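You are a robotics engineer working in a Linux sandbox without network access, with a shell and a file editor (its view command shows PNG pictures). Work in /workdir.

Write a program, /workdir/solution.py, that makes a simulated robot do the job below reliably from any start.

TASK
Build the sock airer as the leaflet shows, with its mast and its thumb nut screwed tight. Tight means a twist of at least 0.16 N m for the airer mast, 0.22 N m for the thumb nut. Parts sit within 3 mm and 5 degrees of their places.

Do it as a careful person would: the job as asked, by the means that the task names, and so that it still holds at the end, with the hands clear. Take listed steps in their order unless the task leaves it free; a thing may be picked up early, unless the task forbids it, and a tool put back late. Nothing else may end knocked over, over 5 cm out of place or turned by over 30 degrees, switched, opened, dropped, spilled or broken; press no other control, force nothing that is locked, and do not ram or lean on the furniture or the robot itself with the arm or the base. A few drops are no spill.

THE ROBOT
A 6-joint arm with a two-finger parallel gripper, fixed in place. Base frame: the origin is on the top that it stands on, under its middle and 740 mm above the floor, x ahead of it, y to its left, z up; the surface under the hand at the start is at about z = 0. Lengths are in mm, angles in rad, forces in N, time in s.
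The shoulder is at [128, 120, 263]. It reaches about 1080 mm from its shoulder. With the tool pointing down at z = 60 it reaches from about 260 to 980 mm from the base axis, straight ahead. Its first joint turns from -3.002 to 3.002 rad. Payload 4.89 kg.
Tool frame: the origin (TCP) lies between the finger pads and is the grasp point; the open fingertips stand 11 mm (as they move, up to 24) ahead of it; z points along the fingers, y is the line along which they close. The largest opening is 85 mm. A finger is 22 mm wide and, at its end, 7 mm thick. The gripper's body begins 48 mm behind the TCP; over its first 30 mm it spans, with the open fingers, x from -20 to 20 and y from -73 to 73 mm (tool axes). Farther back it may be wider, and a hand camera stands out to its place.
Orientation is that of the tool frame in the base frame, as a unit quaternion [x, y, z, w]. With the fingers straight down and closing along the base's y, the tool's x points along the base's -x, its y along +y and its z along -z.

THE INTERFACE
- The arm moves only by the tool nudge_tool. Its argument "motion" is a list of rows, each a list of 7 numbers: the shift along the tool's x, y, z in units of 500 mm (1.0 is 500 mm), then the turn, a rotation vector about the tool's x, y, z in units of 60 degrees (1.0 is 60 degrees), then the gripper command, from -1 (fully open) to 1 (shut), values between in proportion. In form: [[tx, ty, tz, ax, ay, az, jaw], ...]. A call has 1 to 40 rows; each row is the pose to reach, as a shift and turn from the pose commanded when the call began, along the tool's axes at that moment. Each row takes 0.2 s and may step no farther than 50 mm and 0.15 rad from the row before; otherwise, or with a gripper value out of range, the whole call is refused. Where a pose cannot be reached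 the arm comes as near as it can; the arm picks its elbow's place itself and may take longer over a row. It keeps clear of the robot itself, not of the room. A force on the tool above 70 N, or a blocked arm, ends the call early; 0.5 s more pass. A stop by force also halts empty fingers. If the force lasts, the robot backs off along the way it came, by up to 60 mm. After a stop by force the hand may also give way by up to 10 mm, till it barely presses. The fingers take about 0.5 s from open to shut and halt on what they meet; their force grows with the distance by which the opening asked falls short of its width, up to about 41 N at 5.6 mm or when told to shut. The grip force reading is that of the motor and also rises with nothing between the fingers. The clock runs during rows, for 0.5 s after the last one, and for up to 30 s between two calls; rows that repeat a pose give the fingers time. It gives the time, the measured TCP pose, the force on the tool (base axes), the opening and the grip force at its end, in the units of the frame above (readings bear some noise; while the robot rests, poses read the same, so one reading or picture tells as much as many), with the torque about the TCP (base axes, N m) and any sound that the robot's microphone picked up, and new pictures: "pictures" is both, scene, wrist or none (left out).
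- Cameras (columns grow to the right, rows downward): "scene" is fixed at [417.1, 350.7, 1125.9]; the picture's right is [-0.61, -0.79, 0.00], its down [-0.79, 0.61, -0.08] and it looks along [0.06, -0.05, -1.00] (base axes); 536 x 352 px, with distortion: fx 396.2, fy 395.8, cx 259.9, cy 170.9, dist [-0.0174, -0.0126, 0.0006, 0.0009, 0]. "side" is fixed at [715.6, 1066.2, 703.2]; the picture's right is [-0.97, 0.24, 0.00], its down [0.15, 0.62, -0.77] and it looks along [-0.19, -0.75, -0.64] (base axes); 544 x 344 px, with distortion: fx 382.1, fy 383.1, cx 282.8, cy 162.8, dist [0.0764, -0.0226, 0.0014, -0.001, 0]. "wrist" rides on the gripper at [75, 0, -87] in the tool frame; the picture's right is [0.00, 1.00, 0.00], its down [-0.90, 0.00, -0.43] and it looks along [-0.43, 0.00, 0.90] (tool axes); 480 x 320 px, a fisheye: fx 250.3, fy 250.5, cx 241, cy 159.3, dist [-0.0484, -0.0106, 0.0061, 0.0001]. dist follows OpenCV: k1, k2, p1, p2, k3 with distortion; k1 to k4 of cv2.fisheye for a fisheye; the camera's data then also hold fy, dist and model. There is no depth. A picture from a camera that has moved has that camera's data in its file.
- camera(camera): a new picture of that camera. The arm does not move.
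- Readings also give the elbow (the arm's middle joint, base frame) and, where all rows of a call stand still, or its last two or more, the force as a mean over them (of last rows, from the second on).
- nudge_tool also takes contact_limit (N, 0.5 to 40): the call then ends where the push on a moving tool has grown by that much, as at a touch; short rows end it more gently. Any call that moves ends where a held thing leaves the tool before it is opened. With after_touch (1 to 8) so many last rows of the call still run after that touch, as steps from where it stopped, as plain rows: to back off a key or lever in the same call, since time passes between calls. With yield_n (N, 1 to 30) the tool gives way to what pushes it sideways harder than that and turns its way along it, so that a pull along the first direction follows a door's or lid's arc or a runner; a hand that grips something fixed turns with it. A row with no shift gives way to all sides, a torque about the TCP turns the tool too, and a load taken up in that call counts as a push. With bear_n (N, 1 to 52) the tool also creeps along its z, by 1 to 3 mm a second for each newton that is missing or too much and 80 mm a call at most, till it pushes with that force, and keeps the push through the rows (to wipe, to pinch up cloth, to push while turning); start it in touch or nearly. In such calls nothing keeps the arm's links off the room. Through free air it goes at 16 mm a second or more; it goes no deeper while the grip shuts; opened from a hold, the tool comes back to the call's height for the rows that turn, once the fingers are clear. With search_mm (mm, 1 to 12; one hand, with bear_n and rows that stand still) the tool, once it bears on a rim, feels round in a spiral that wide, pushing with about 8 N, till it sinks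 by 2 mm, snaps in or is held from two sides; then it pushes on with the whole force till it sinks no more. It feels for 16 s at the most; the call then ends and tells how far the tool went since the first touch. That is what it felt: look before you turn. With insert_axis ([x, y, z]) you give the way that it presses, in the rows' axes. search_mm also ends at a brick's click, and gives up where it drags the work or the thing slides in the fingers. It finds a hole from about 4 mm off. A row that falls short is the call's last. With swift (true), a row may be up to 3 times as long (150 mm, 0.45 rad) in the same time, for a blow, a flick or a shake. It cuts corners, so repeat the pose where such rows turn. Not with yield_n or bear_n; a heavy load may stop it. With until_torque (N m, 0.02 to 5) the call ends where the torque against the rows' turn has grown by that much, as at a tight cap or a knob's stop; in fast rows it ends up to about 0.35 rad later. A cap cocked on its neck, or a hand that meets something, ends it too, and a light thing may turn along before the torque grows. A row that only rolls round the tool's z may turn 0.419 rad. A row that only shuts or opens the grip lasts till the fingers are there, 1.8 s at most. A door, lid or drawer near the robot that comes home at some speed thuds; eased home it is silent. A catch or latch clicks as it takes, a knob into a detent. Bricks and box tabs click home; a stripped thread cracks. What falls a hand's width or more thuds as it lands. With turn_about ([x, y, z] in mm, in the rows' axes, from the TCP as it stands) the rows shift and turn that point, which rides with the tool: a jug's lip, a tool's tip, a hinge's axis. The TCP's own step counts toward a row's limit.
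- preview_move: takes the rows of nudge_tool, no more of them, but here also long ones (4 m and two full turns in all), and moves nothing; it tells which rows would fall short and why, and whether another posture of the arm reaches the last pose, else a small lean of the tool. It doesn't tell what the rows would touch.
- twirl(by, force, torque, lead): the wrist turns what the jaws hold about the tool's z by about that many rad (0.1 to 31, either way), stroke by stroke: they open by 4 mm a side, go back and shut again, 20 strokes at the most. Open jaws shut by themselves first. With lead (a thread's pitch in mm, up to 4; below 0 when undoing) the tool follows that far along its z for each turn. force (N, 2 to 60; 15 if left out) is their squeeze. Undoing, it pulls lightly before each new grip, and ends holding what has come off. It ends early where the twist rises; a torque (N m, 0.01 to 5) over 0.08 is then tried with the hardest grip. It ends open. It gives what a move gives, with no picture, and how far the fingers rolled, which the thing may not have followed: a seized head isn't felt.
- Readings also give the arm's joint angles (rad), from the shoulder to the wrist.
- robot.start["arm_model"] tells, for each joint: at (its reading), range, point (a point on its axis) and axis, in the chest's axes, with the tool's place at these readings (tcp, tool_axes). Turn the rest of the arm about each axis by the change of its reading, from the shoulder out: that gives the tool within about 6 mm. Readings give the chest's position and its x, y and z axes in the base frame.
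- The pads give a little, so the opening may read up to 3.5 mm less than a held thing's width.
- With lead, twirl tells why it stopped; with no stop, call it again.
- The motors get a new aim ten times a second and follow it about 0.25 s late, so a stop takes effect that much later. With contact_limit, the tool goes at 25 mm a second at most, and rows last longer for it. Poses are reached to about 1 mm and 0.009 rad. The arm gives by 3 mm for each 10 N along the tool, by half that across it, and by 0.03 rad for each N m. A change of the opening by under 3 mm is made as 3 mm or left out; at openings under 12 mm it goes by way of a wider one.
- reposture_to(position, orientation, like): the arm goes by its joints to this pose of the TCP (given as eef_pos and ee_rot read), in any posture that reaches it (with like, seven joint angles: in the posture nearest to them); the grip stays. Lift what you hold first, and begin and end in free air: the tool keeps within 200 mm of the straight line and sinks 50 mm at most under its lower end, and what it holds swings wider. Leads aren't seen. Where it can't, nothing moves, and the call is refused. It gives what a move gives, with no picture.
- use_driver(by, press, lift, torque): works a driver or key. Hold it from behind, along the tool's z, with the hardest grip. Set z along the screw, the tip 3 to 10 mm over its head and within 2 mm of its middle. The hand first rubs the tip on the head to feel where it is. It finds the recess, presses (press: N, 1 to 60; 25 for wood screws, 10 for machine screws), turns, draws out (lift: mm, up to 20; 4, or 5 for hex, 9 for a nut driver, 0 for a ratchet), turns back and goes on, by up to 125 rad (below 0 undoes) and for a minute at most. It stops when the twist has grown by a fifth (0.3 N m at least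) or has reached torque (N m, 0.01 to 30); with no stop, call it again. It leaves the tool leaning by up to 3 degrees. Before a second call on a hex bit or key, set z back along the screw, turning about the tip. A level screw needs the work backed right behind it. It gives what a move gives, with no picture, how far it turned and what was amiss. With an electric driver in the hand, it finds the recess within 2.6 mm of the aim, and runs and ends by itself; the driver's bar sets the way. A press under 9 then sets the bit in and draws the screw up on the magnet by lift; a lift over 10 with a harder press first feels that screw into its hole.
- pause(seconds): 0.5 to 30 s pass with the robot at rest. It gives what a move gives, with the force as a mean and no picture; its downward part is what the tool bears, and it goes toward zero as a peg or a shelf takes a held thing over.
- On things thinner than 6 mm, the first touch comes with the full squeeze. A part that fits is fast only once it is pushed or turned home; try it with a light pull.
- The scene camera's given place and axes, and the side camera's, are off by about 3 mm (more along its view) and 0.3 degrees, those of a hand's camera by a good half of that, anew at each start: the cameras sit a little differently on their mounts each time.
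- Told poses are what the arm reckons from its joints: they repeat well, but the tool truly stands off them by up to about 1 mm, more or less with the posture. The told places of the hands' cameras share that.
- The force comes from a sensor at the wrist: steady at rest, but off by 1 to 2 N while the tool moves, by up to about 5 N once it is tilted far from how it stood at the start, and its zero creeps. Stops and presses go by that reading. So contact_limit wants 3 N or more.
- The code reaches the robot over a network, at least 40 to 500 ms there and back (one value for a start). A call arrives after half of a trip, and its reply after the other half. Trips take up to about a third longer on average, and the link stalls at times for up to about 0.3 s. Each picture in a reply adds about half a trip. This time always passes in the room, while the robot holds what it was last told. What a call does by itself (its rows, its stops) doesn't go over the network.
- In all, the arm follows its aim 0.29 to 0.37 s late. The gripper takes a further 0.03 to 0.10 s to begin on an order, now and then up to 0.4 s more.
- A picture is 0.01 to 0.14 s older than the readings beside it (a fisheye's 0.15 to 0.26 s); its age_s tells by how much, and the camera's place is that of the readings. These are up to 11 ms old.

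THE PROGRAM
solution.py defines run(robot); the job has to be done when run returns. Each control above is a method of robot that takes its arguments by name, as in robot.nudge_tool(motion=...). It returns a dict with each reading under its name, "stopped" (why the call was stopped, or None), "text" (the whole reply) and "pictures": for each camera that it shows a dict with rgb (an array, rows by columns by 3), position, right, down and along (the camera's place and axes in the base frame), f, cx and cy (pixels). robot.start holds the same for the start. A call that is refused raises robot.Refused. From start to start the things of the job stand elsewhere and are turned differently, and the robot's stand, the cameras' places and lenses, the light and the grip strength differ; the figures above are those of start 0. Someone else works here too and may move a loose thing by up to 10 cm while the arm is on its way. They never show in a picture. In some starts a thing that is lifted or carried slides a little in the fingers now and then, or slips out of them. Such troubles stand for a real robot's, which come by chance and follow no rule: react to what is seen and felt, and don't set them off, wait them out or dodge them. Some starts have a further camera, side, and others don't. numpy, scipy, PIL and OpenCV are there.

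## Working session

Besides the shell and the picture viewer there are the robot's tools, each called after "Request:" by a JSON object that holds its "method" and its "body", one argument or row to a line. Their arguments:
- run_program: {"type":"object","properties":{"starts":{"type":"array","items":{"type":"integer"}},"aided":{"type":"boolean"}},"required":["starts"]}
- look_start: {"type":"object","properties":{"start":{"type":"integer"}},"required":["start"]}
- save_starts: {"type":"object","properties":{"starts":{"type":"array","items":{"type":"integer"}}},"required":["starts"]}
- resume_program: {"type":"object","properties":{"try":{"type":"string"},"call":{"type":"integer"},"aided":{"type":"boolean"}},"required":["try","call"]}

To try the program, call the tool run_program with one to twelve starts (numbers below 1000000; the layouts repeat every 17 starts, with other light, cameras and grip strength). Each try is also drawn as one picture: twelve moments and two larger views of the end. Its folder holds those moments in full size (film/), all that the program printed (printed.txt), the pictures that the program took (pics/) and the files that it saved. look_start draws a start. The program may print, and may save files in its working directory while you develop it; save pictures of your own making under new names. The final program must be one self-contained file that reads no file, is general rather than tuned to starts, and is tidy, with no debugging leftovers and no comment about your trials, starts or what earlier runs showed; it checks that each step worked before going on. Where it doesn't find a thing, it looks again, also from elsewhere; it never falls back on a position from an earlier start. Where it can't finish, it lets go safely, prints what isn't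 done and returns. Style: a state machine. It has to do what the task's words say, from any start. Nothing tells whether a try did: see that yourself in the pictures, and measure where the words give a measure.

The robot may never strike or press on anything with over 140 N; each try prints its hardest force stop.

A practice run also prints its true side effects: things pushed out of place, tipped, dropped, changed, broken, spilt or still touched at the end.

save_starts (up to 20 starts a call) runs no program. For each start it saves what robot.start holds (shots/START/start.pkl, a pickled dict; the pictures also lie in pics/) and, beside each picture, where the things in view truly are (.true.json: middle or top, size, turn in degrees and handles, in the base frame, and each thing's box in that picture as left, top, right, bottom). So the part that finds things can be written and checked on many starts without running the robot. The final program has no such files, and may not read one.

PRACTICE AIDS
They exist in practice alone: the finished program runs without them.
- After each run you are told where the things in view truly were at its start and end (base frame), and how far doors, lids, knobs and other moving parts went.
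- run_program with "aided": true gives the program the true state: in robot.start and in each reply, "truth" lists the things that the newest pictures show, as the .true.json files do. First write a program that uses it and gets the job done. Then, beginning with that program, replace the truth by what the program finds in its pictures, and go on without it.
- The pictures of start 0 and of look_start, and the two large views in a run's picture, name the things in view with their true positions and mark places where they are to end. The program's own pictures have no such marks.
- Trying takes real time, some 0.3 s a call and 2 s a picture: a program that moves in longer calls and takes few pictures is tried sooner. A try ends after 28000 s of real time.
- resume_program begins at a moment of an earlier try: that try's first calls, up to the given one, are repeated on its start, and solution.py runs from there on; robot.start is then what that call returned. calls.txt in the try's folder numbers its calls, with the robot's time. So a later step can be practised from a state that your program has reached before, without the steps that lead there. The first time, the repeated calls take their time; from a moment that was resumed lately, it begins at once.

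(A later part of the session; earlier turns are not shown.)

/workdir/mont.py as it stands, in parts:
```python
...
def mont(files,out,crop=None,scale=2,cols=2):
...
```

View /workdir/v/a.png

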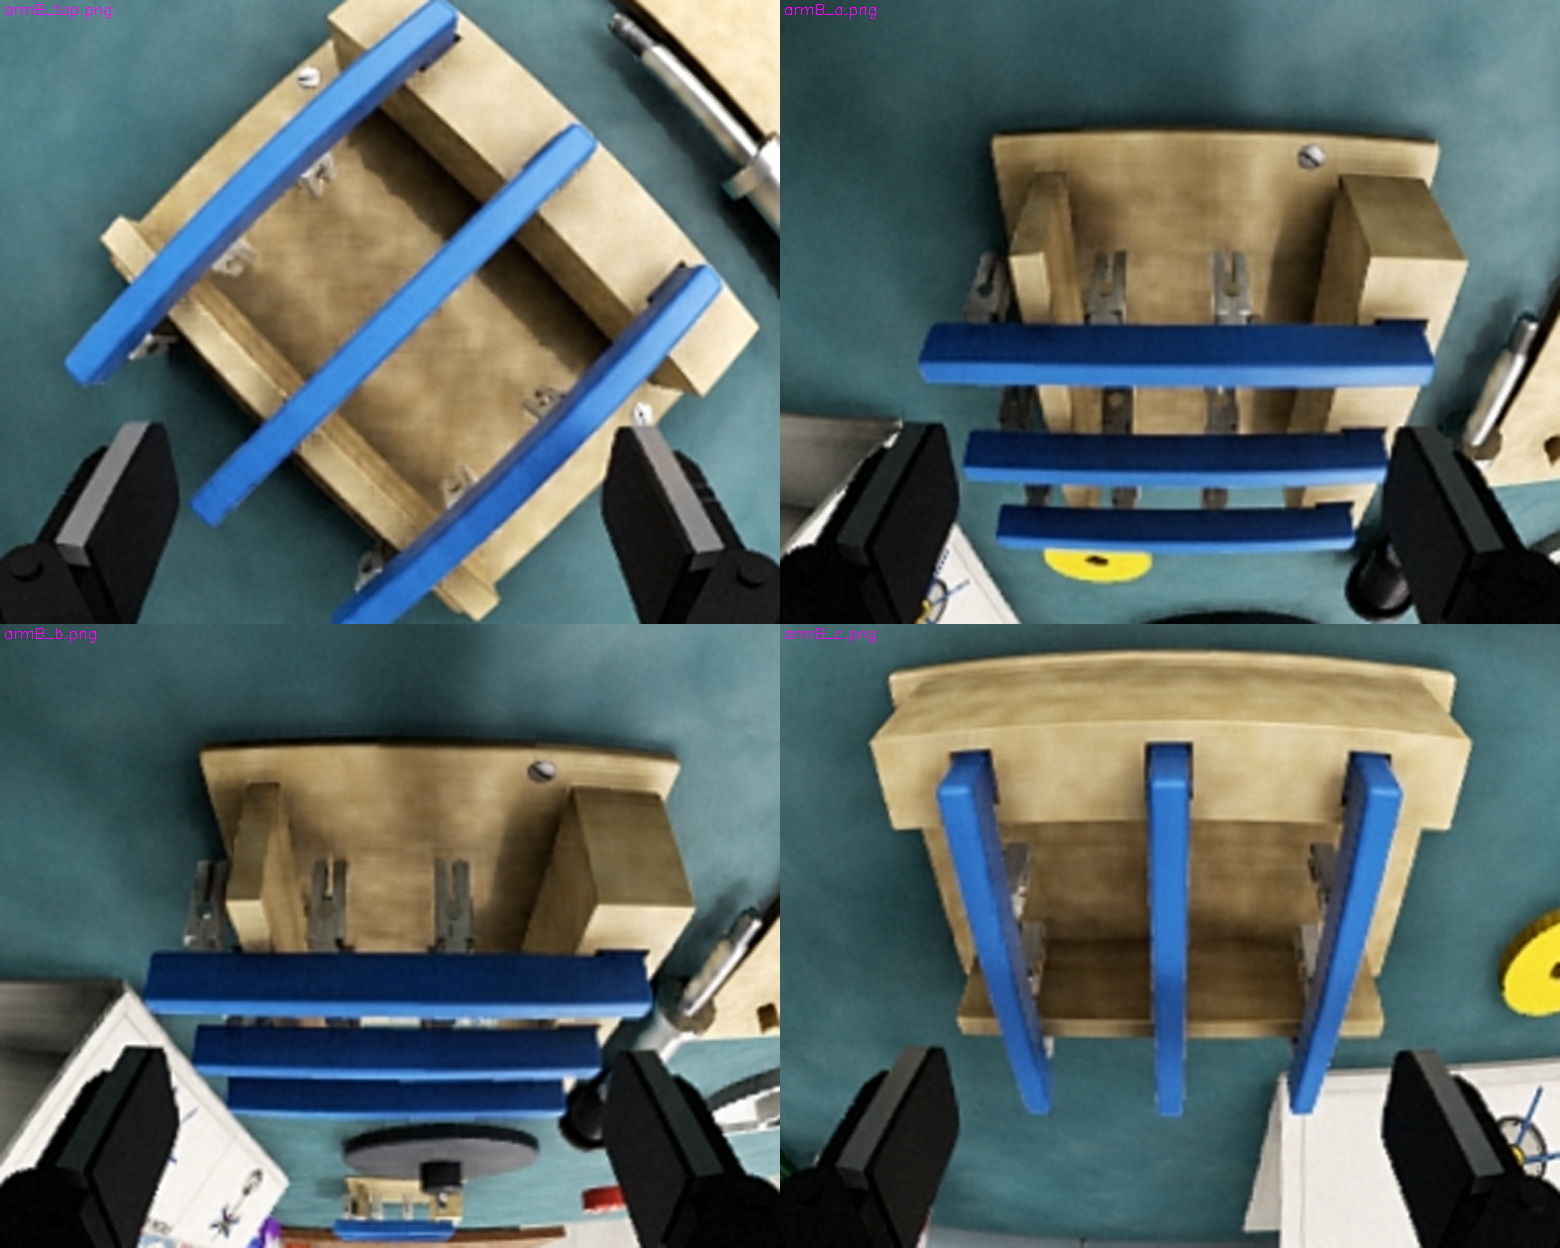

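View /workdir/v/b.png

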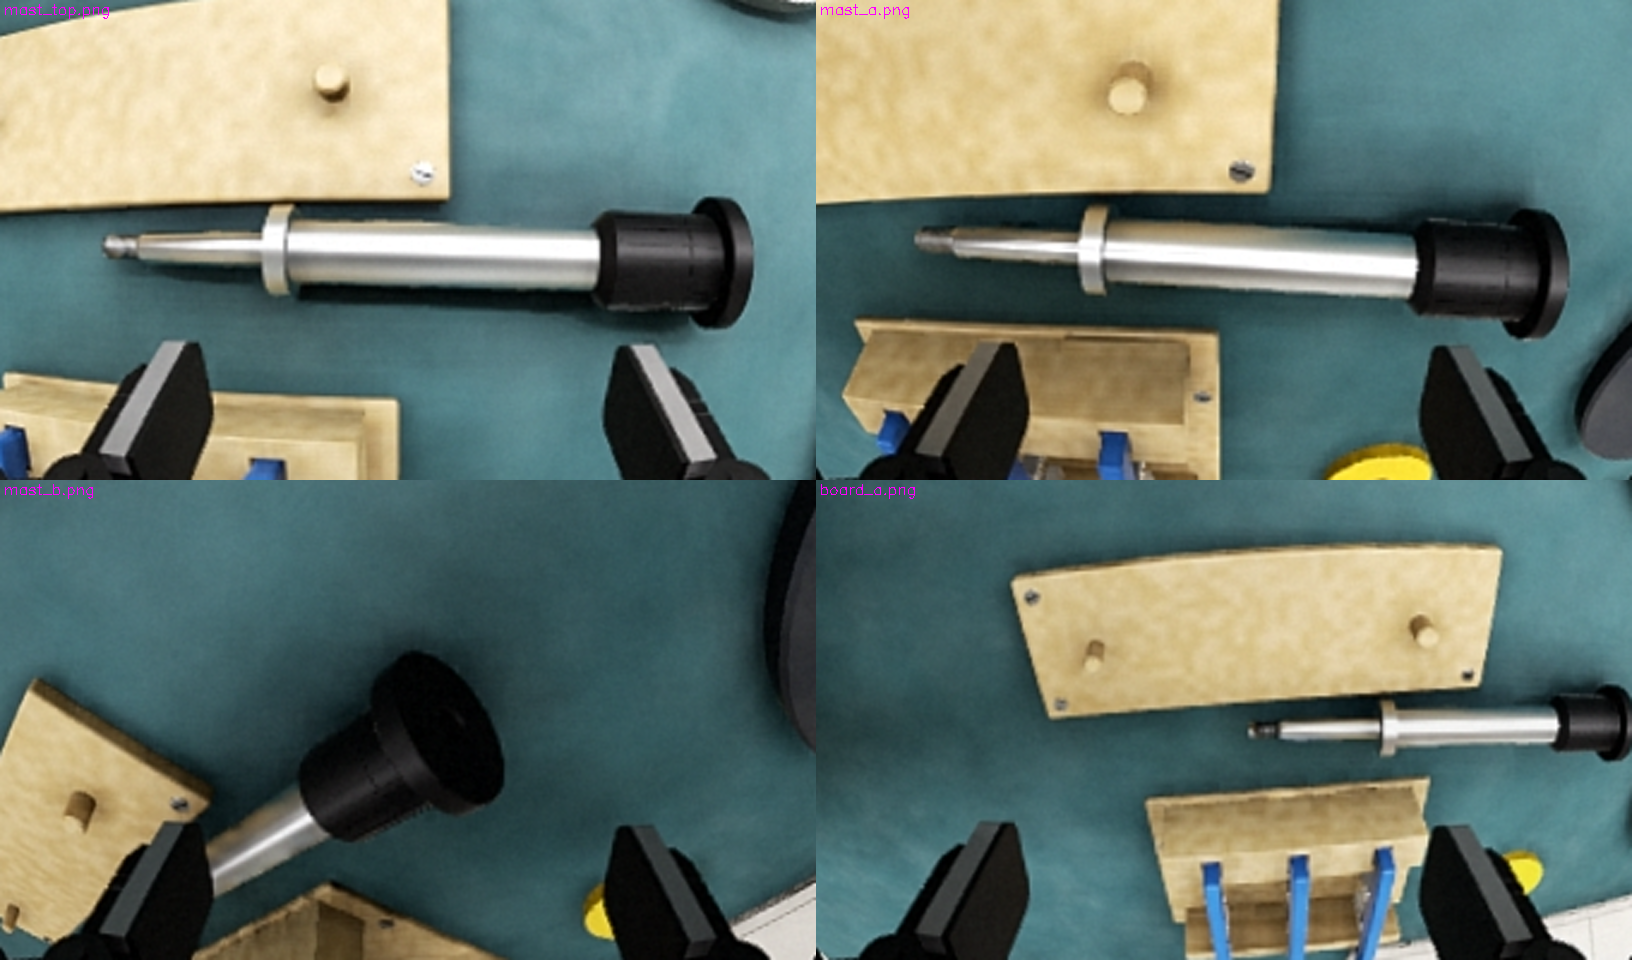

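View /workdir/v/c.png

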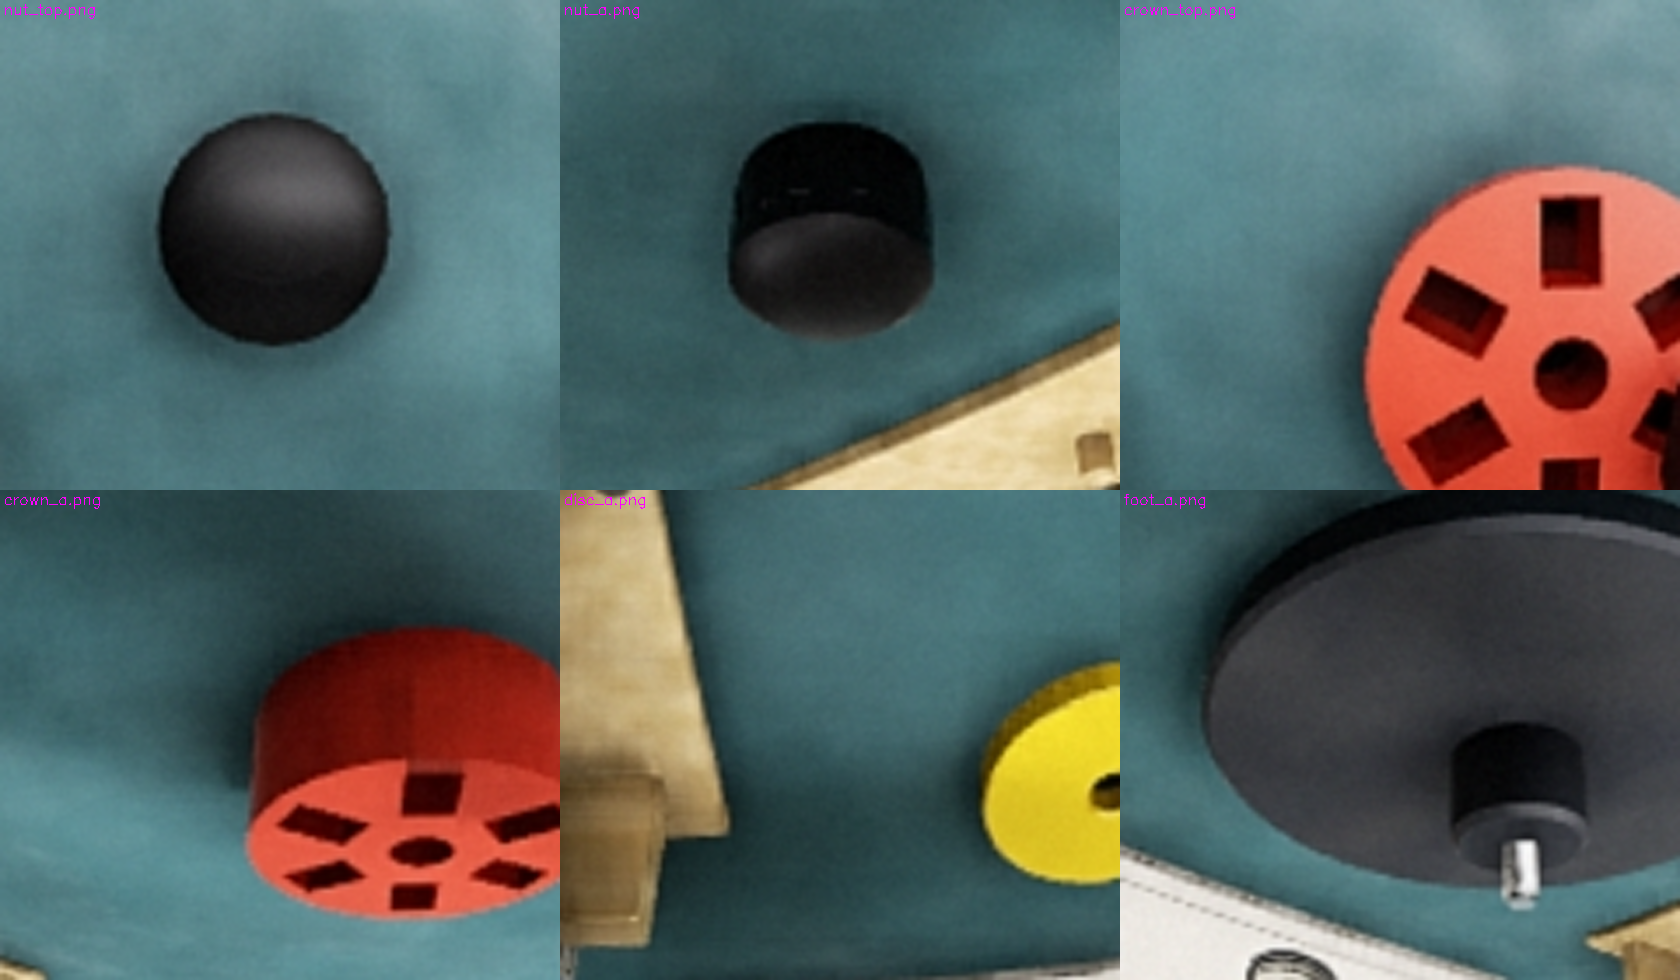

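```bash
cd /workdir; python3 -c "
import pickle,numpy as np
from scipy.spatial.transform import Rotation as Rot
for n in 'armB_top armB_a armB_b armB_c mast_top mast_a mast_b nut_top nut_a dish_top dish_a crown_top crown_a foot_a foot_top disc_a board_a'.split():
    pic,p,R,T=pickle.load(open('runs/003_start2/'+n+'.pkl','rb'))
    print(n,p,pic['along'].round(3),(R.T@(pic['position']-p)).round(2),(R.T@pic['along']).round(4),(R.T@pic['right']).round(4))
print(T)
"; cat runs/003_start2/calls.txt | head -3
```

```text
armB_top [512.6 -36.   73.1] [ 0.012 -0.003 -1.   ] [ 74.25   0.7  -86.78] [-0.4326  0.0013  0.9015] [ 8.e-04  1.e+00 -1.e-03]
armB_a [447.5 -70.8  88.9] [ 0.506  0.503 -0.701] [ 73.86  -0.12 -86.22] [-0.4298  0.0014  0.9029] [ 1.8e-03  1.0e+00 -7.0e-04]
armB_b [438.6 -79.7  85.3] [ 0.617  0.614 -0.492] [ 74.39  -0.13 -86.37] [-4.290e-01  7.000e-04  9.033e-01] [ 1.3e-03  1.0e+00 -1.0e-04]
armB_c [467.4 -21.3 102.3] [ 0.504 -0.506 -0.7  ] [ 75.14   1.07 -86.98] [-0.4298  0.0016  0.9029] [ 1.0000e-03  1.0001e+00 -1.3000e-03]
mast_top [478.5  77.   73.8] [ 0.009 -0.006 -1.   ] [ 74.89   1.   -86.93] [-4.314e-01 -4.000e-04  9.022e-01] [0.0018 1.0001 0.0013]
mast_a [446.2 108.7  79.1] [ 0.459 -0.462 -0.758] [ 74.98   1.7  -86.87] [-4.295e-01 -5.000e-04  9.031e-01] [-1.5e-03  1.0e+00 -1.0e-04]
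mast_b [515.3 161.6  63.5] [ 0.003 -0.715 -0.699] [ 76.26   0.48 -86.87] [-0.4322  0.0014  0.9018] [ 6.0e-04  1.0e+00 -1.2e-03]
nut_top [357.  185.   40.8] [ 0.068 -0.071 -0.995] [ 75.07   1.32 -86.95] [-4.313e-01  5.000e-04  9.022e-01] [-0.0011  1.     -0.0011]
nut_a [337.7 216.6  60.6] [ 0.003 -0.772 -0.635] [ 75.98   0.3  -87.02] [-0.4302  0.0019  0.9027] [ 0.0011  1.     -0.0015]
dish_top [460.7 287.7  41.9] [ 0.007 -0.008 -1.   ] [ 74.9    1.52 -86.77] [-4.32e-01  1.00e-04  9.02e-01] [1.5e-03 1.0e+00 5.0e-04]
dish_a [426.6 322.5  66.9] [ 0.546 -0.544 -0.637] [ 75.19   1.3  -86.54] [-4.309e-01 -7.000e-04  9.023e-01] [-4.e-04  1.e+00  6.e-04]
crown_top [723.9 524.2  36.4] [ 0.096 -0.028 -0.995] [ 74.21   0.58 -87.08] [-4.303e-01  9.000e-04  9.026e-01] [ 4.e-04  1.e+00 -8.e-04]
crown_a [687.4 526.7  51.3] [ 0.821 -0.08  -0.565] [ 74.7    0.75 -86.16] [-0.4316  0.002   0.9022] [ 0.0019  1.     -0.0013]
foot_a [612.2 193.3  87.3] [ 0.821 -0.08  -0.565] [ 74.41   0.96 -86.68] [-4.314e-01  4.000e-04  9.022e-01] [1.5e-03 1.0e+00 2.0e-04]
foot_top [660.5 188.9  86.3] [ 0.094 -0.037 -0.995] [ 74.07   1.12 -87.1 ] [-4.311e-01 -7.000e-04  9.023e-01] [3.e-04 1.e+00 9.e-04]
disc_a [559.1  25.8  60.8] [ 0.436 -0.476 -0.763] [ 75.39   1.14 -86.88] [-0.4304 -0.      0.9025] [1.7e-03 1.0e+00 9.0e-04]
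board_a [324.1  78.3 153.2] [ 0.445 -0.468 -0.763] [ 75.37   1.48 -86.53] [-4.313e-01  3.000e-04  9.022e-01] [-2.e-04  1.e+00 -4.e-04]
[{'name': 'airer foot', 'centre': [681.0, 213.0, 25.0], 'size': [150.0, 150.0, 50.0], 'yaw': 77.0, 'tilt': 0, 'foot_top_z': [0.0, 51.0]}, {'name': 'drip dish', 'centre': [439.0, 309.0, 11.0], 'size': [132.0, 132.0, 22.0], 'yaw': -110.0, 'tilt': 0, 'foot_top_z': [0.0, 22.0]}, {'name': 'slotted crown', 'centre': [712.0, 548.0, 12.0], 'size': [57.0, 58.0, 24.0], 'yaw': -1.0, 'tilt': 0, 'foot_top_z': [0.0, 24.0]}, {'name': 'airer arm', 'centre': [879.0, 361.0, 34.0], 'size': [118.0, 8.0, 41.0], 'yaw': -45.0, 'tilt': 0, 'foot_top_z': [13.0, 54.0]}, {'name': 'airer arm', 'centre': [849.0, 332.0, 34.0], 'size': [118.0, 8.0, 41.0], 'yaw': -45.0, 'tilt': 0, 'foot_top_z': [13.0, 54.0]}, {'name': 'airer arm', 'centre': [820.0, 302.0, 34.0], 'size': [118.0, 8.0, 41.0], 'yaw': -45.0, 'tilt': 0, 'foot_top_z': [13.0, 54.0]}, {'name': 'airer arm', 'centre': [512.0, -7.0, 34.0], 'size': [118.0, 8.0, 41.0], 'yaw': -45.0, 'tilt': 0, 'foot_top_z': [13.0, 54.0]}, {'name': 'airer arm', 'centre': [482.0, -36.0, 34.0], 'size': [118.0, 8.0, 41.0], 'yaw': -45.0, 'tilt': 0, 'foot_top_z': [13.0, 54.0]}, {'name': 'airer arm', 'centre': [452.0, -66.0, 34.0], 'size': [118.0, 8.0, 41.0], 'yaw': -45.0, 'tilt': 0, 'foot_top_z': [13.0, 54.0]}, {'name': 'locking disc', 'centre': [618.0, 44.0, 4.0], 'size': [54.0, 54.0, 8.0], 'yaw': -134.0, 'tilt': 0, 'foot_top_z': [0.0, 8.0]}, {'name': 'airer mast', 'centre': [457.0, 98.0, 15.0], 'size': [40.0, 40.0, 194.0], 'yaw': -136.0, 'tilt': 93, 'foot_top_z': [-10.0, 40.0]}, {'name': 'thumb nut', 'centre': [337.0, 205.0, 13.0], 'size': [34.0, 34.0, 25.0], 'yaw': -46.0, 'tilt': 0, 'foot_top_z': [0.0, 25.0]}]
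1 2.2 s nudge_tool
2 4.5 s nudge_tool
3 4.7 s camera
```

```bash
cd /workdir; cat > geo.py <<'EOF'
import numpy as np, cv2, pickle
def project(pic,P):
    P=np.asarray(P,float); d=P-pic['position']
    x,y,z=d@pic['right'],d@pic['down'],d@pic['along']; k=pic['dist']
    if pic['model']=='fisheye':
        r=np.hypot(x,y)+1e-9; t=np.arctan2(r,z); t2=t*t
        s=t*(1+t2*(k[0]+t2*(k[1]+t2*(k[2]+t2*k[3]))))/r; u,v=x*s,y*s
    else:
        x,y=x/z,y/z; r2=x*x+y*y; s=1+r2*(k[0]+r2*(k[1]+r2*k[4]))
        u=x*s+2*k[2]*x*y+k[3]*(r2+2*x*x); v=y*s+k[2]*(r2+2*y*y)+2*k[3]*x*y
    return np.stack([pic['cx']+pic['f']*u,pic['cy']+pic['fy']*v],-1)
def rect(pic,o,ex,ey,xr,yr,s=6,grid=10,gamma=1.0):
    """plane through o; picture right = ex, up = ey"""
    xs=np.arange(xr[0],xr[1],1/s); ys=np.arange(yr[1],yr[0],-1/s)
    X,Y=np.meshgrid(xs,ys); P=np.array(o,float)+X[...,None]*np.array(ex,float)+Y[...,None]*np.array(ey,float)
    uv=project(pic,P).astype(np.float32)
    im=cv2.remap(np.ascontiguousarray(pic['rgb'][:,:,::-1]),uv[...,0],uv[...,1],cv2.INTER_CUBIC)
    if gamma!=1: im=(255*(im/255.)**gamma).astype(np.uint8)
    if grid:
        ov=im.copy()
        for x in np.arange(np.ceil(xr[0]/grid)*grid,xr[1],grid):
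            c=int(round((x-xr[0])*s)); cv2.line(ov,(c,0),(c,im.shape[0]),(255,0,255),1); cv2.putText(im,'%d'%x,(c+1,im.shape[0]-3),0,0.35,(0,255,255),1);cv2.putText(ov,'%d'%x,(c+1,im.shape[0]-3),0,0.35,(0,255,255),1)
        for y in np.arange(np.ceil(yr[0]/grid)*grid,yr[1],grid):
            c=int(round((yr[1]-y)*s)); cv2.line(ov,(0,c),(im.shape[1],c),(255,0,255),1); cv2.putText(im,'%d'%y,(1,c-2),0,0.35,(0,255,255),1);cv2.putText(ov,'%d'%y,(1,c-2),0,0.35,(0,255,255),1)
        im=cv2.addWeighted(im,0.65,ov,0.35,0)
    return im
def load(f): return pickle.load(open(f,'rb'))
EOF
python3 -c "
from geo import *; from mont import *
d='runs/003_start2/'
L=lambda n: load(d+n+'.pkl')[0]
a=np.radians(-136); ex=np.array([np.cos(a),np.sin(a),-0.05]); ey=np.array([-np.sin(a),np.cos(a),0])
m=rect(L('mast_top'),[457,98,15],ex,ey,(-105,105),(-25,25),7,gamma=0.7)
a=np.radians(-45); ex=np.array([np.cos(a),np.sin(a),0]); ey=np.array([-np.sin(a),np.cos(a),0])
r=rect(L('armB_b'),np.array([452,-66,0])-4*ey,ex,[0,0,1],(-105,105),(0,65),7,gamma=0.7)
t=rect(L('armB_top'),[482,-36,54],ex,ey,(-105,105),(-12,12),7)
mont([m,r,t],'v/a.png',None,1,1)
f=rect(L('foot_a'),[681,213,0],[0.28,0.96,0],[0,0,1],(-85,85),(-10,65),6,gamma=0.6)
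dd=rect(L('dish_a'),[439,309,0],[.707,.707,0],[0,0,1],(-85,85),(-20,55),6)
dt=rect(L('dish_top'),[439,309,22],[1,0,0],[0,1,0],(-35,35),(-35,35),8,5)
c=rect(L('crown_top'),[713,551,24],[1,0,0],[0,1,0],(-35,35),(-35,35),8,5)
cv2.imwrite('v/b.png',np.hstack([np.vstack([f,dd,np.zeros((220,1020,3),np.uint8)]),np.vstack([dt,c])]))
"
```

```text
(no output)
```

View /workdir/v/a.png

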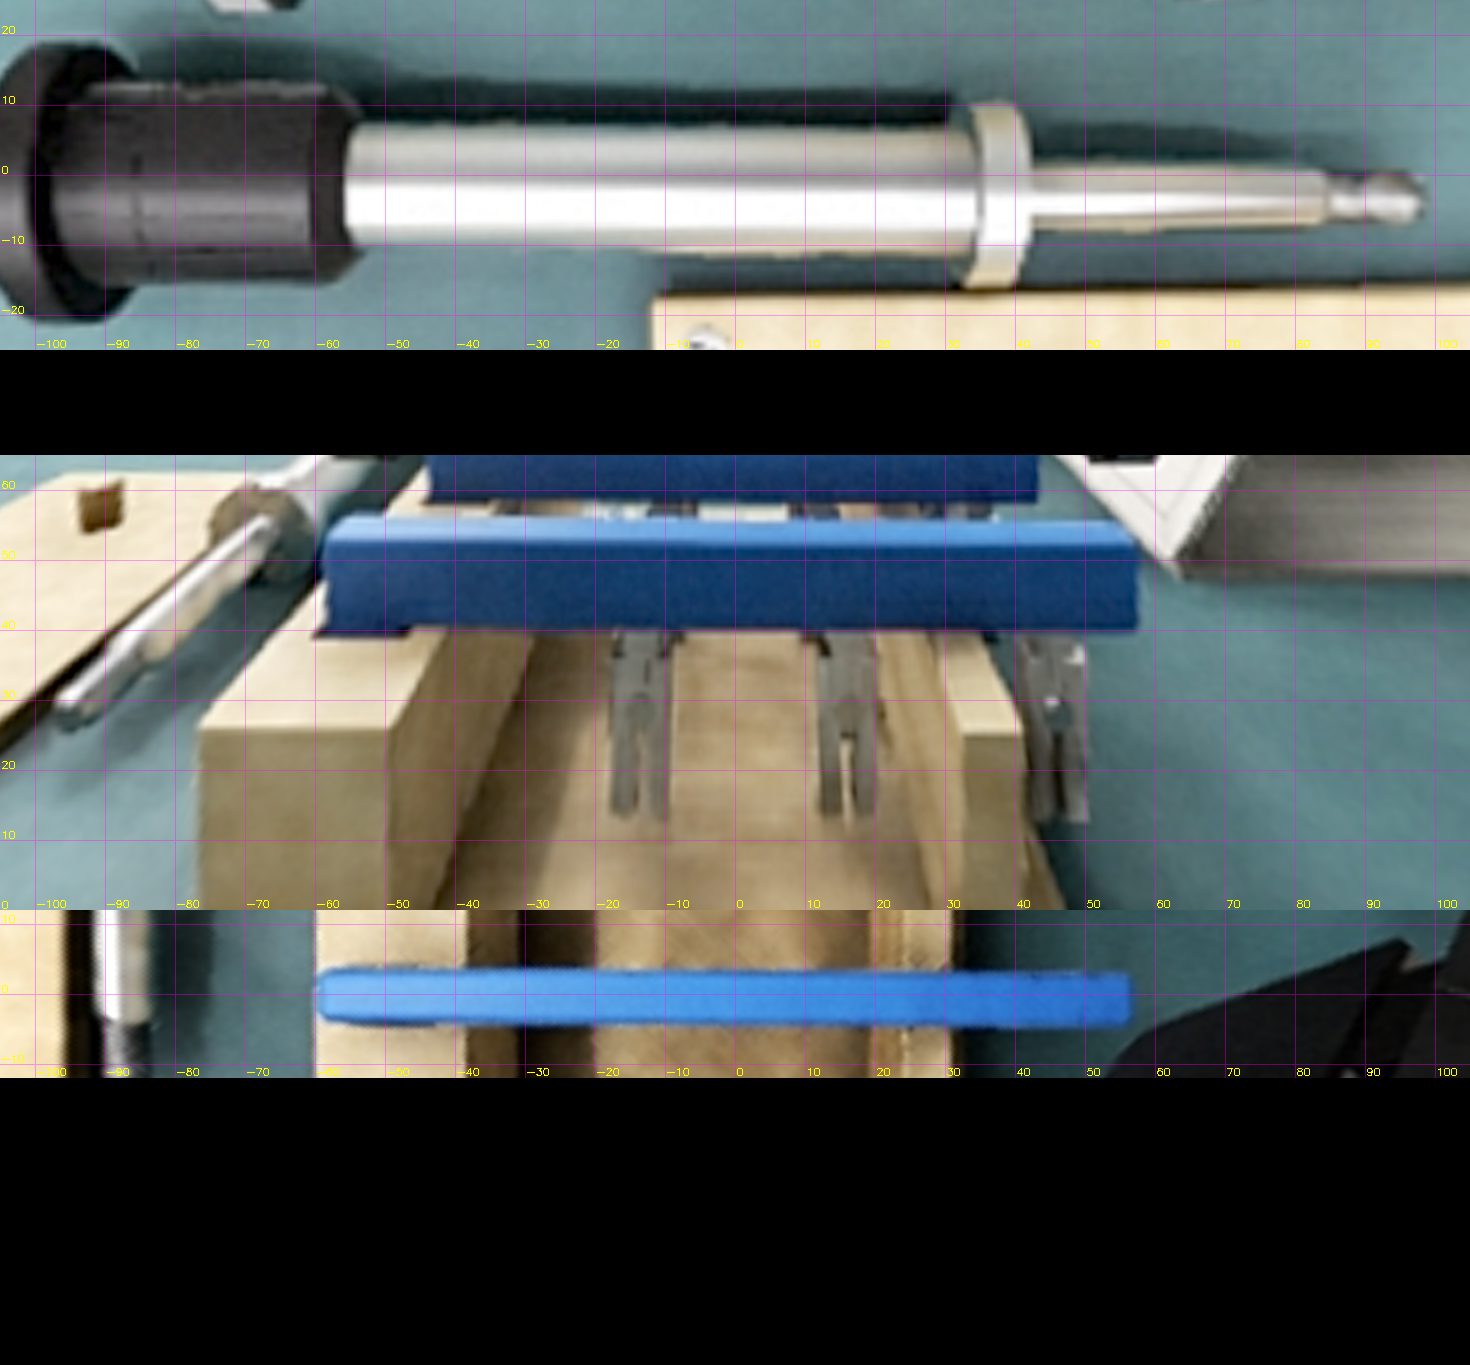

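View /workdir/v/b.png

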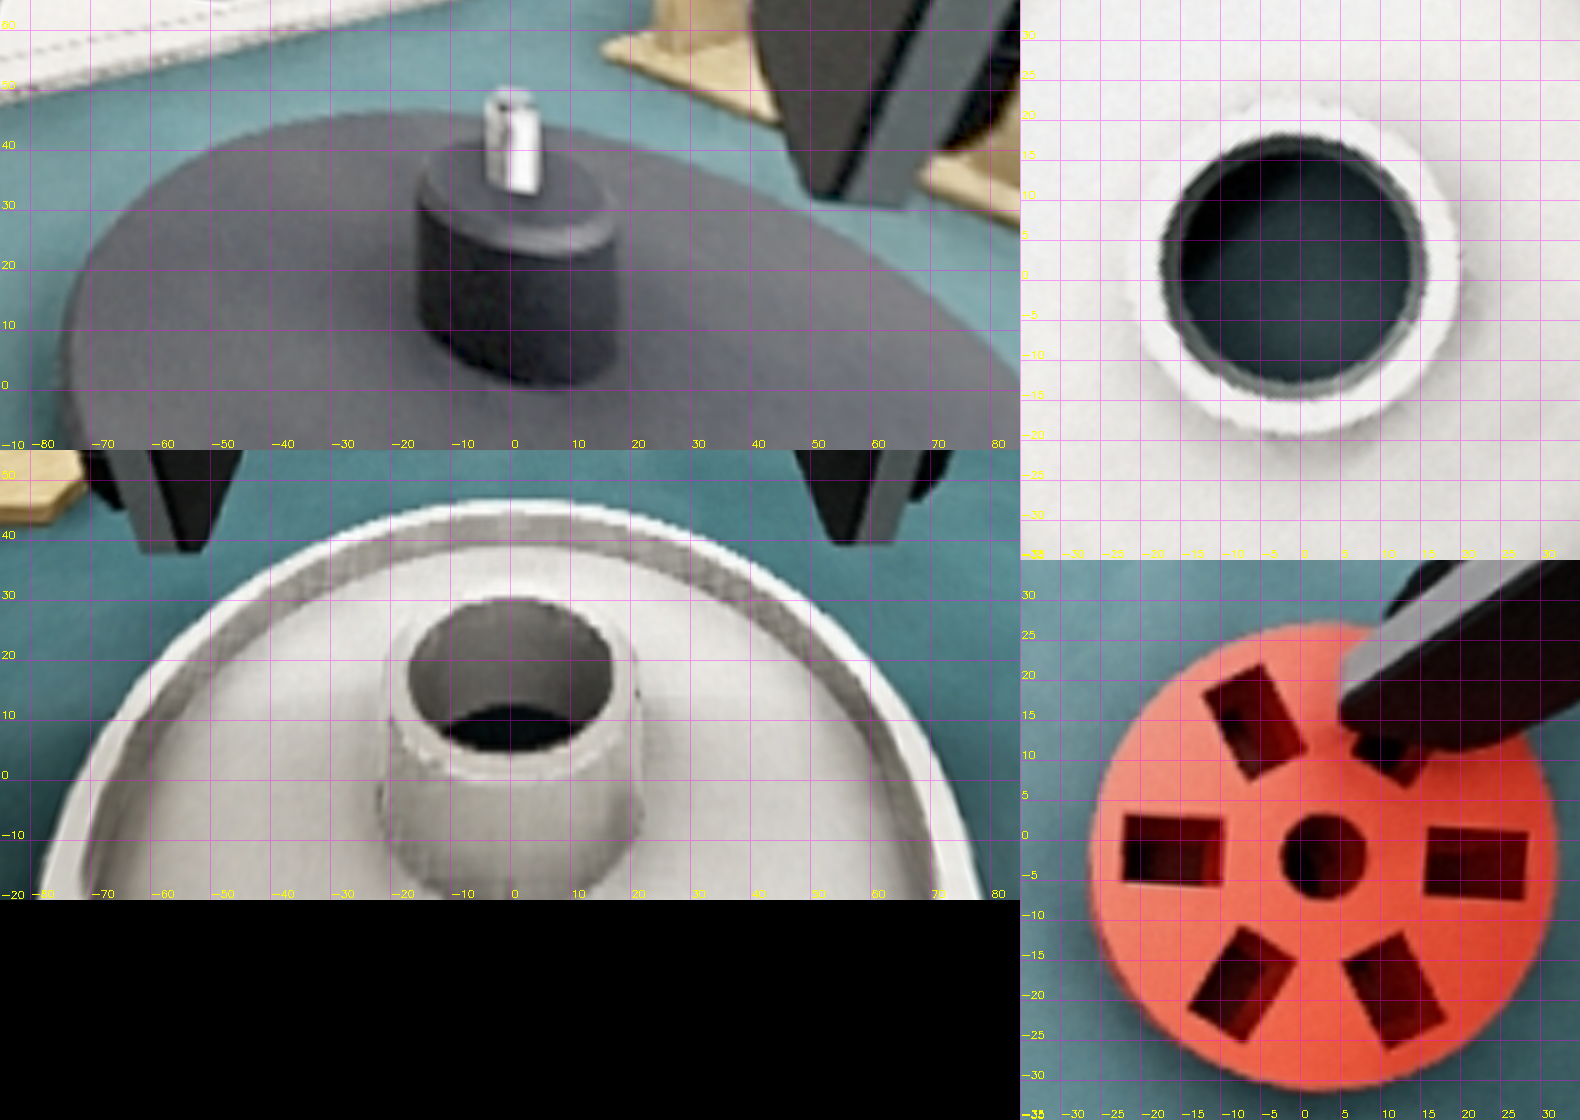

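```bash
cd /workdir; python3 -c "
from geo import *; from mont import *
ims=[]
for s in (0,1,6,7,10,13,14,12):
    d=load(f'shots/{s}/start.pkl'); 
    im=rect(d['pictures']['scene'],[0,0,100],[1,0,0],[0,1,0],(-220,300),(-260,260),0.8,50,gamma=0.5)
    cv2.putText(im,str(s),(380,20),0,0.7,(0,0,255),2); ims.append(im)
mont(ims,'v/a.png',None,1,4)
"
python3 - <<'EOF'
import json,glob,pickle,numpy as np
for s in range(17):
    T={}
    for f in sorted(glob.glob(f'/workdir/shots/{s}/pics/*.true.json')):
        for t in json.load(open(f))['things']: T[(t['name'],tuple(t['centre']))]=t
    arms=[t for t in T.values() if t['name']=='airer arm']
    c=np.mean([t['centre'][:2] for t in arms],0); a=np.radians(arms[0]['yaw']); ey=np.array([np.cos(a),np.sin(a)]); ex=np.array([ey[1],-ey[0]])
    f=lambda p:'(%4d,%4d)'%((np.array(p[:2])-c)@ex,(np.array(p[:2])-c)@ey)
    d=pickle.load(open(f'/workdir/shots/{s}/start.pkl','rb'))
    g=lambda n:''.join(f(t['centre']) for t in T.values() if t['name']==n) or ' '*11
    print('%2d'%s,len(arms),'%4d'%arms[0]['yaw'],'base',f([0,0]),'tcp',f(d['eef_pos']),'leaf',g('sock airer leaflet'),'foot',g('airer foot'),'dish',g('drip dish'),'cr',g('slotted crown'),'disc',g('locking disc'),'mast',g('airer mast'),'nut',g('thumb nut'),'fl',g('wool rinse flask'),'cam',d['pictures']['scene']['position'].round(0))
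    if s in(0,1,13): print([ (t['name'],f(t['centre']),t['size']) for t in T.values() if t['name'] not in ('airer foot','drip dish','slotted crown','locking disc','airer mast','thumb nut')])
EOF
```

```text
 0 6  -45 base ( 574,-315) tcp ( 276, 150) leaf ( -24, 190) foot (  55, -23) dish (-116,-228) cr (-441, -82) disc ( 265,-187) mast ( 106,-270) nut ( 437,-116) fl ( 447, 229) cam [ 417.  351. 1126.]
[('airer arm', '(-302,   0)', [118.0, 8.0, 41.0]), ('airer arm', '(-260,   0)', [118.0, 8.0, 41.0]), ('airer arm', '(-217,   0)', [118.0, 8.0, 41.0]), ('airer arm', '( 217,   0)', [118.0, 8.0, 41.0]), ('airer arm', '( 260,   0)', [118.0, 8.0, 41.0]), ('airer arm', '( 302,   0)', [118.0, 8.0, 41.0]), ('wool rinse flask cap', '( 447, 229)', [40.0, 36.0, 26.0]), ('wool rinse flask', '( 447, 229)', [86.0, 60.0, 185.0]), ('sock airer leaflet', '( -24, 190)', [420.0, 193.0, 265.0]), ('washing line carton', '( 578, 230)', [110.0, 70.0, 80.0])]
 1 6    0 base (-525,-416) tcp (-127,-224) leaf             foot (  14, -41) dish ( -96,-282) cr (-293,-201) disc ( 272,-183) mast ( 163,-325) nut (  41,-210) fl             cam [  79. -736.  998.]
[('airer arm', '(-302,   0)', [118.0, 8.0, 41.0]), ('airer arm', '(-260,   0)', [118.0, 8.0, 41.0]), ('airer arm', '(-218,   0)', [118.0, 8.0, 41.0]), ('airer arm', '( 218,   0)', [118.0, 8.0, 41.0]), ('airer arm', '( 260,   0)', [118.0, 8.0, 41.0]), ('airer arm', '( 302,   0)', [118.0, 8.0, 41.0])]
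 2 6  -45 base ( 575,-366) tcp ( 360, 205) leaf (   2, 202) foot ( -57, -35) dish (  46,-274) cr (-319,-252) disc ( 107,  39) mast ( 182,-112) nut ( 191,-272) fl ( 446, 229) cam [ 458.  441. 1070.]
 3 6  -45 base ( 474,-316) tcp ( 109, -26) leaf (  -3, 193) foot ( -53, -26) dish (-195,-245) cr (  64,-175) disc ( 116,  12) mast ( 107, -94) nut ( 179,-290) fl             cam [339. 318. 988.]
 4 6  -45 base ( 574,-416) tcp ( 215,-123) leaf (  49, 203) foot (  59, -39) dish ( -44,-270) cr (-315,-317) disc ( 142,-301) mast ( 397,  93) nut ( 429, -75) fl             cam [ 505.  578. 1130.]
 5 6  -45 base ( 525,-416) tcp ( 106, -42) leaf (  22, 198) foot (  10,-243) dish ( -58, -45) cr (-139,-309) disc ( 163,-256) mast ( 110, -41) nut ( 373, -17) fl             cam [ 352.  346. 1056.]
 6 6  -90 base ( 575,-416) tcp (  60, -61) leaf ( -67, 188) foot (  65,-152) dish (-118,-197) cr ( -29,   3) disc ( 391,-151) mast ( 216,-310) nut ( 435,  -6) fl             cam [ 640.   -3. 1044.]
 7 6  -45 base ( 574,-315) tcp ( 312, 188) leaf ( -26, 186) foot (  14,-180) dish (-209,-255) cr (-463, -35) disc ( -40, -18) mast ( 402,  41) nut ( 186,-187) fl ( 447, 229) cam [ 398.  771. 1452.]
 8 6  -45 base ( 474,-315) tcp (   1,-135) leaf (  47, 202) foot (  59, -28) dish (-247,-384) cr (-107,  31) disc (-147,-117) mast ( 132,-124) nut ( 136,-238) fl             cam [ 649.  -16. 1020.]
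 9 6  -90 base ( 525,-366) tcp (   5,-136) leaf (  10, 178) foot (  39, -89) dish (-193,-239) cr (-384,-116) disc (   9,-269) mast ( 423,-112) nut ( 348,  -5) fl             cam [ 764. -297. 1090.]
10 6  -90 base ( 575,-416) tcp (  11,-277) leaf             foot (  -9,-100) dish (-379,-285) cr (-397,  -6) disc ( 261,-285) mast ( 120,-294) nut (  19,  55) fl             cam [ 918.  -15. 1066.]
11 6  -45 base ( 525,-365) tcp (  58,-260) leaf             foot ( -15,-233) dish ( -81, -27) cr (-370,-177) disc (  62, -88) mast ( 167,  15) nut ( 319,-155) fl             cam [ 456.  411. 1056.]
12 6  -45 base ( 574,-315) tcp ( 301, 265) leaf ( -11, 215) foot (  47,-238) dish (-248,-303) cr (  34,  -3) disc ( 147,  24) mast ( 369, -14) nut ( 282, 150) fl ( 447, 229) cam [ 546.  303. 1123.]
13 6    0 base (-525,-416) tcp (-250,  25) leaf ( -62, 217) foot ( -37, -18) dish ( -12,-312) cr (-176,-230) disc ( 213,-114) mast ( 362, -66) nut ( 271,-290) fl             cam [   2. -616. 1034.]
[('airer arm', '(-302,   0)', [118.0, 8.0, 41.0]), ('airer arm', '(-260,   0)', [118.0, 8.0, 41.0]), ('airer arm', '(-218,   0)', [118.0, 8.0, 41.0]), ('airer arm', '( 218,   0)', [118.0, 8.0, 41.0]), ('airer arm', '( 260,   0)', [118.0, 8.0, 41.0]), ('airer arm', '( 302,   0)', [118.0, 8.0, 41.0]), ('sock airer leaflet', '( -62, 217)', [420.0, 193.0, 265.0]), ('sock clip pot cap', '(-467, 221)', [77.0, 68.0, 16.0]), ('sock clip pot', '(-467, 221)', [68.0, 68.0, 56.0])]
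14 6  -45 base ( 575,-416) tcp ( 364,  29) leaf             foot (  57, -37) dish (-189,-298) cr (-424,-261) disc ( -49,-183) mast ( 195, -90) nut ( 398, -17) fl ( 447, 229) cam [ 404.  512. 1437.]
15 6  -45 base ( 474,-315) tcp ( 220,  48) leaf ( -61, 203) foot ( -54, -83) dish (-331,-252) cr (-401,  15) disc (  70,-236) mast ( 150,  18) nut ( 411, -76) fl ( 447, 229) cam [ 510.  314. 1119.]
16 6  -45 base ( 525,-316) tcp ( 243,  35) leaf (  32, 203) foot ( -33,-159) dish (-214,-272) cr (-191,-135) disc (   6,  16) mast ( 279,-161) nut (  59,-286) fl ( 446, 229) cam [ 361.  320. 1025.]
```

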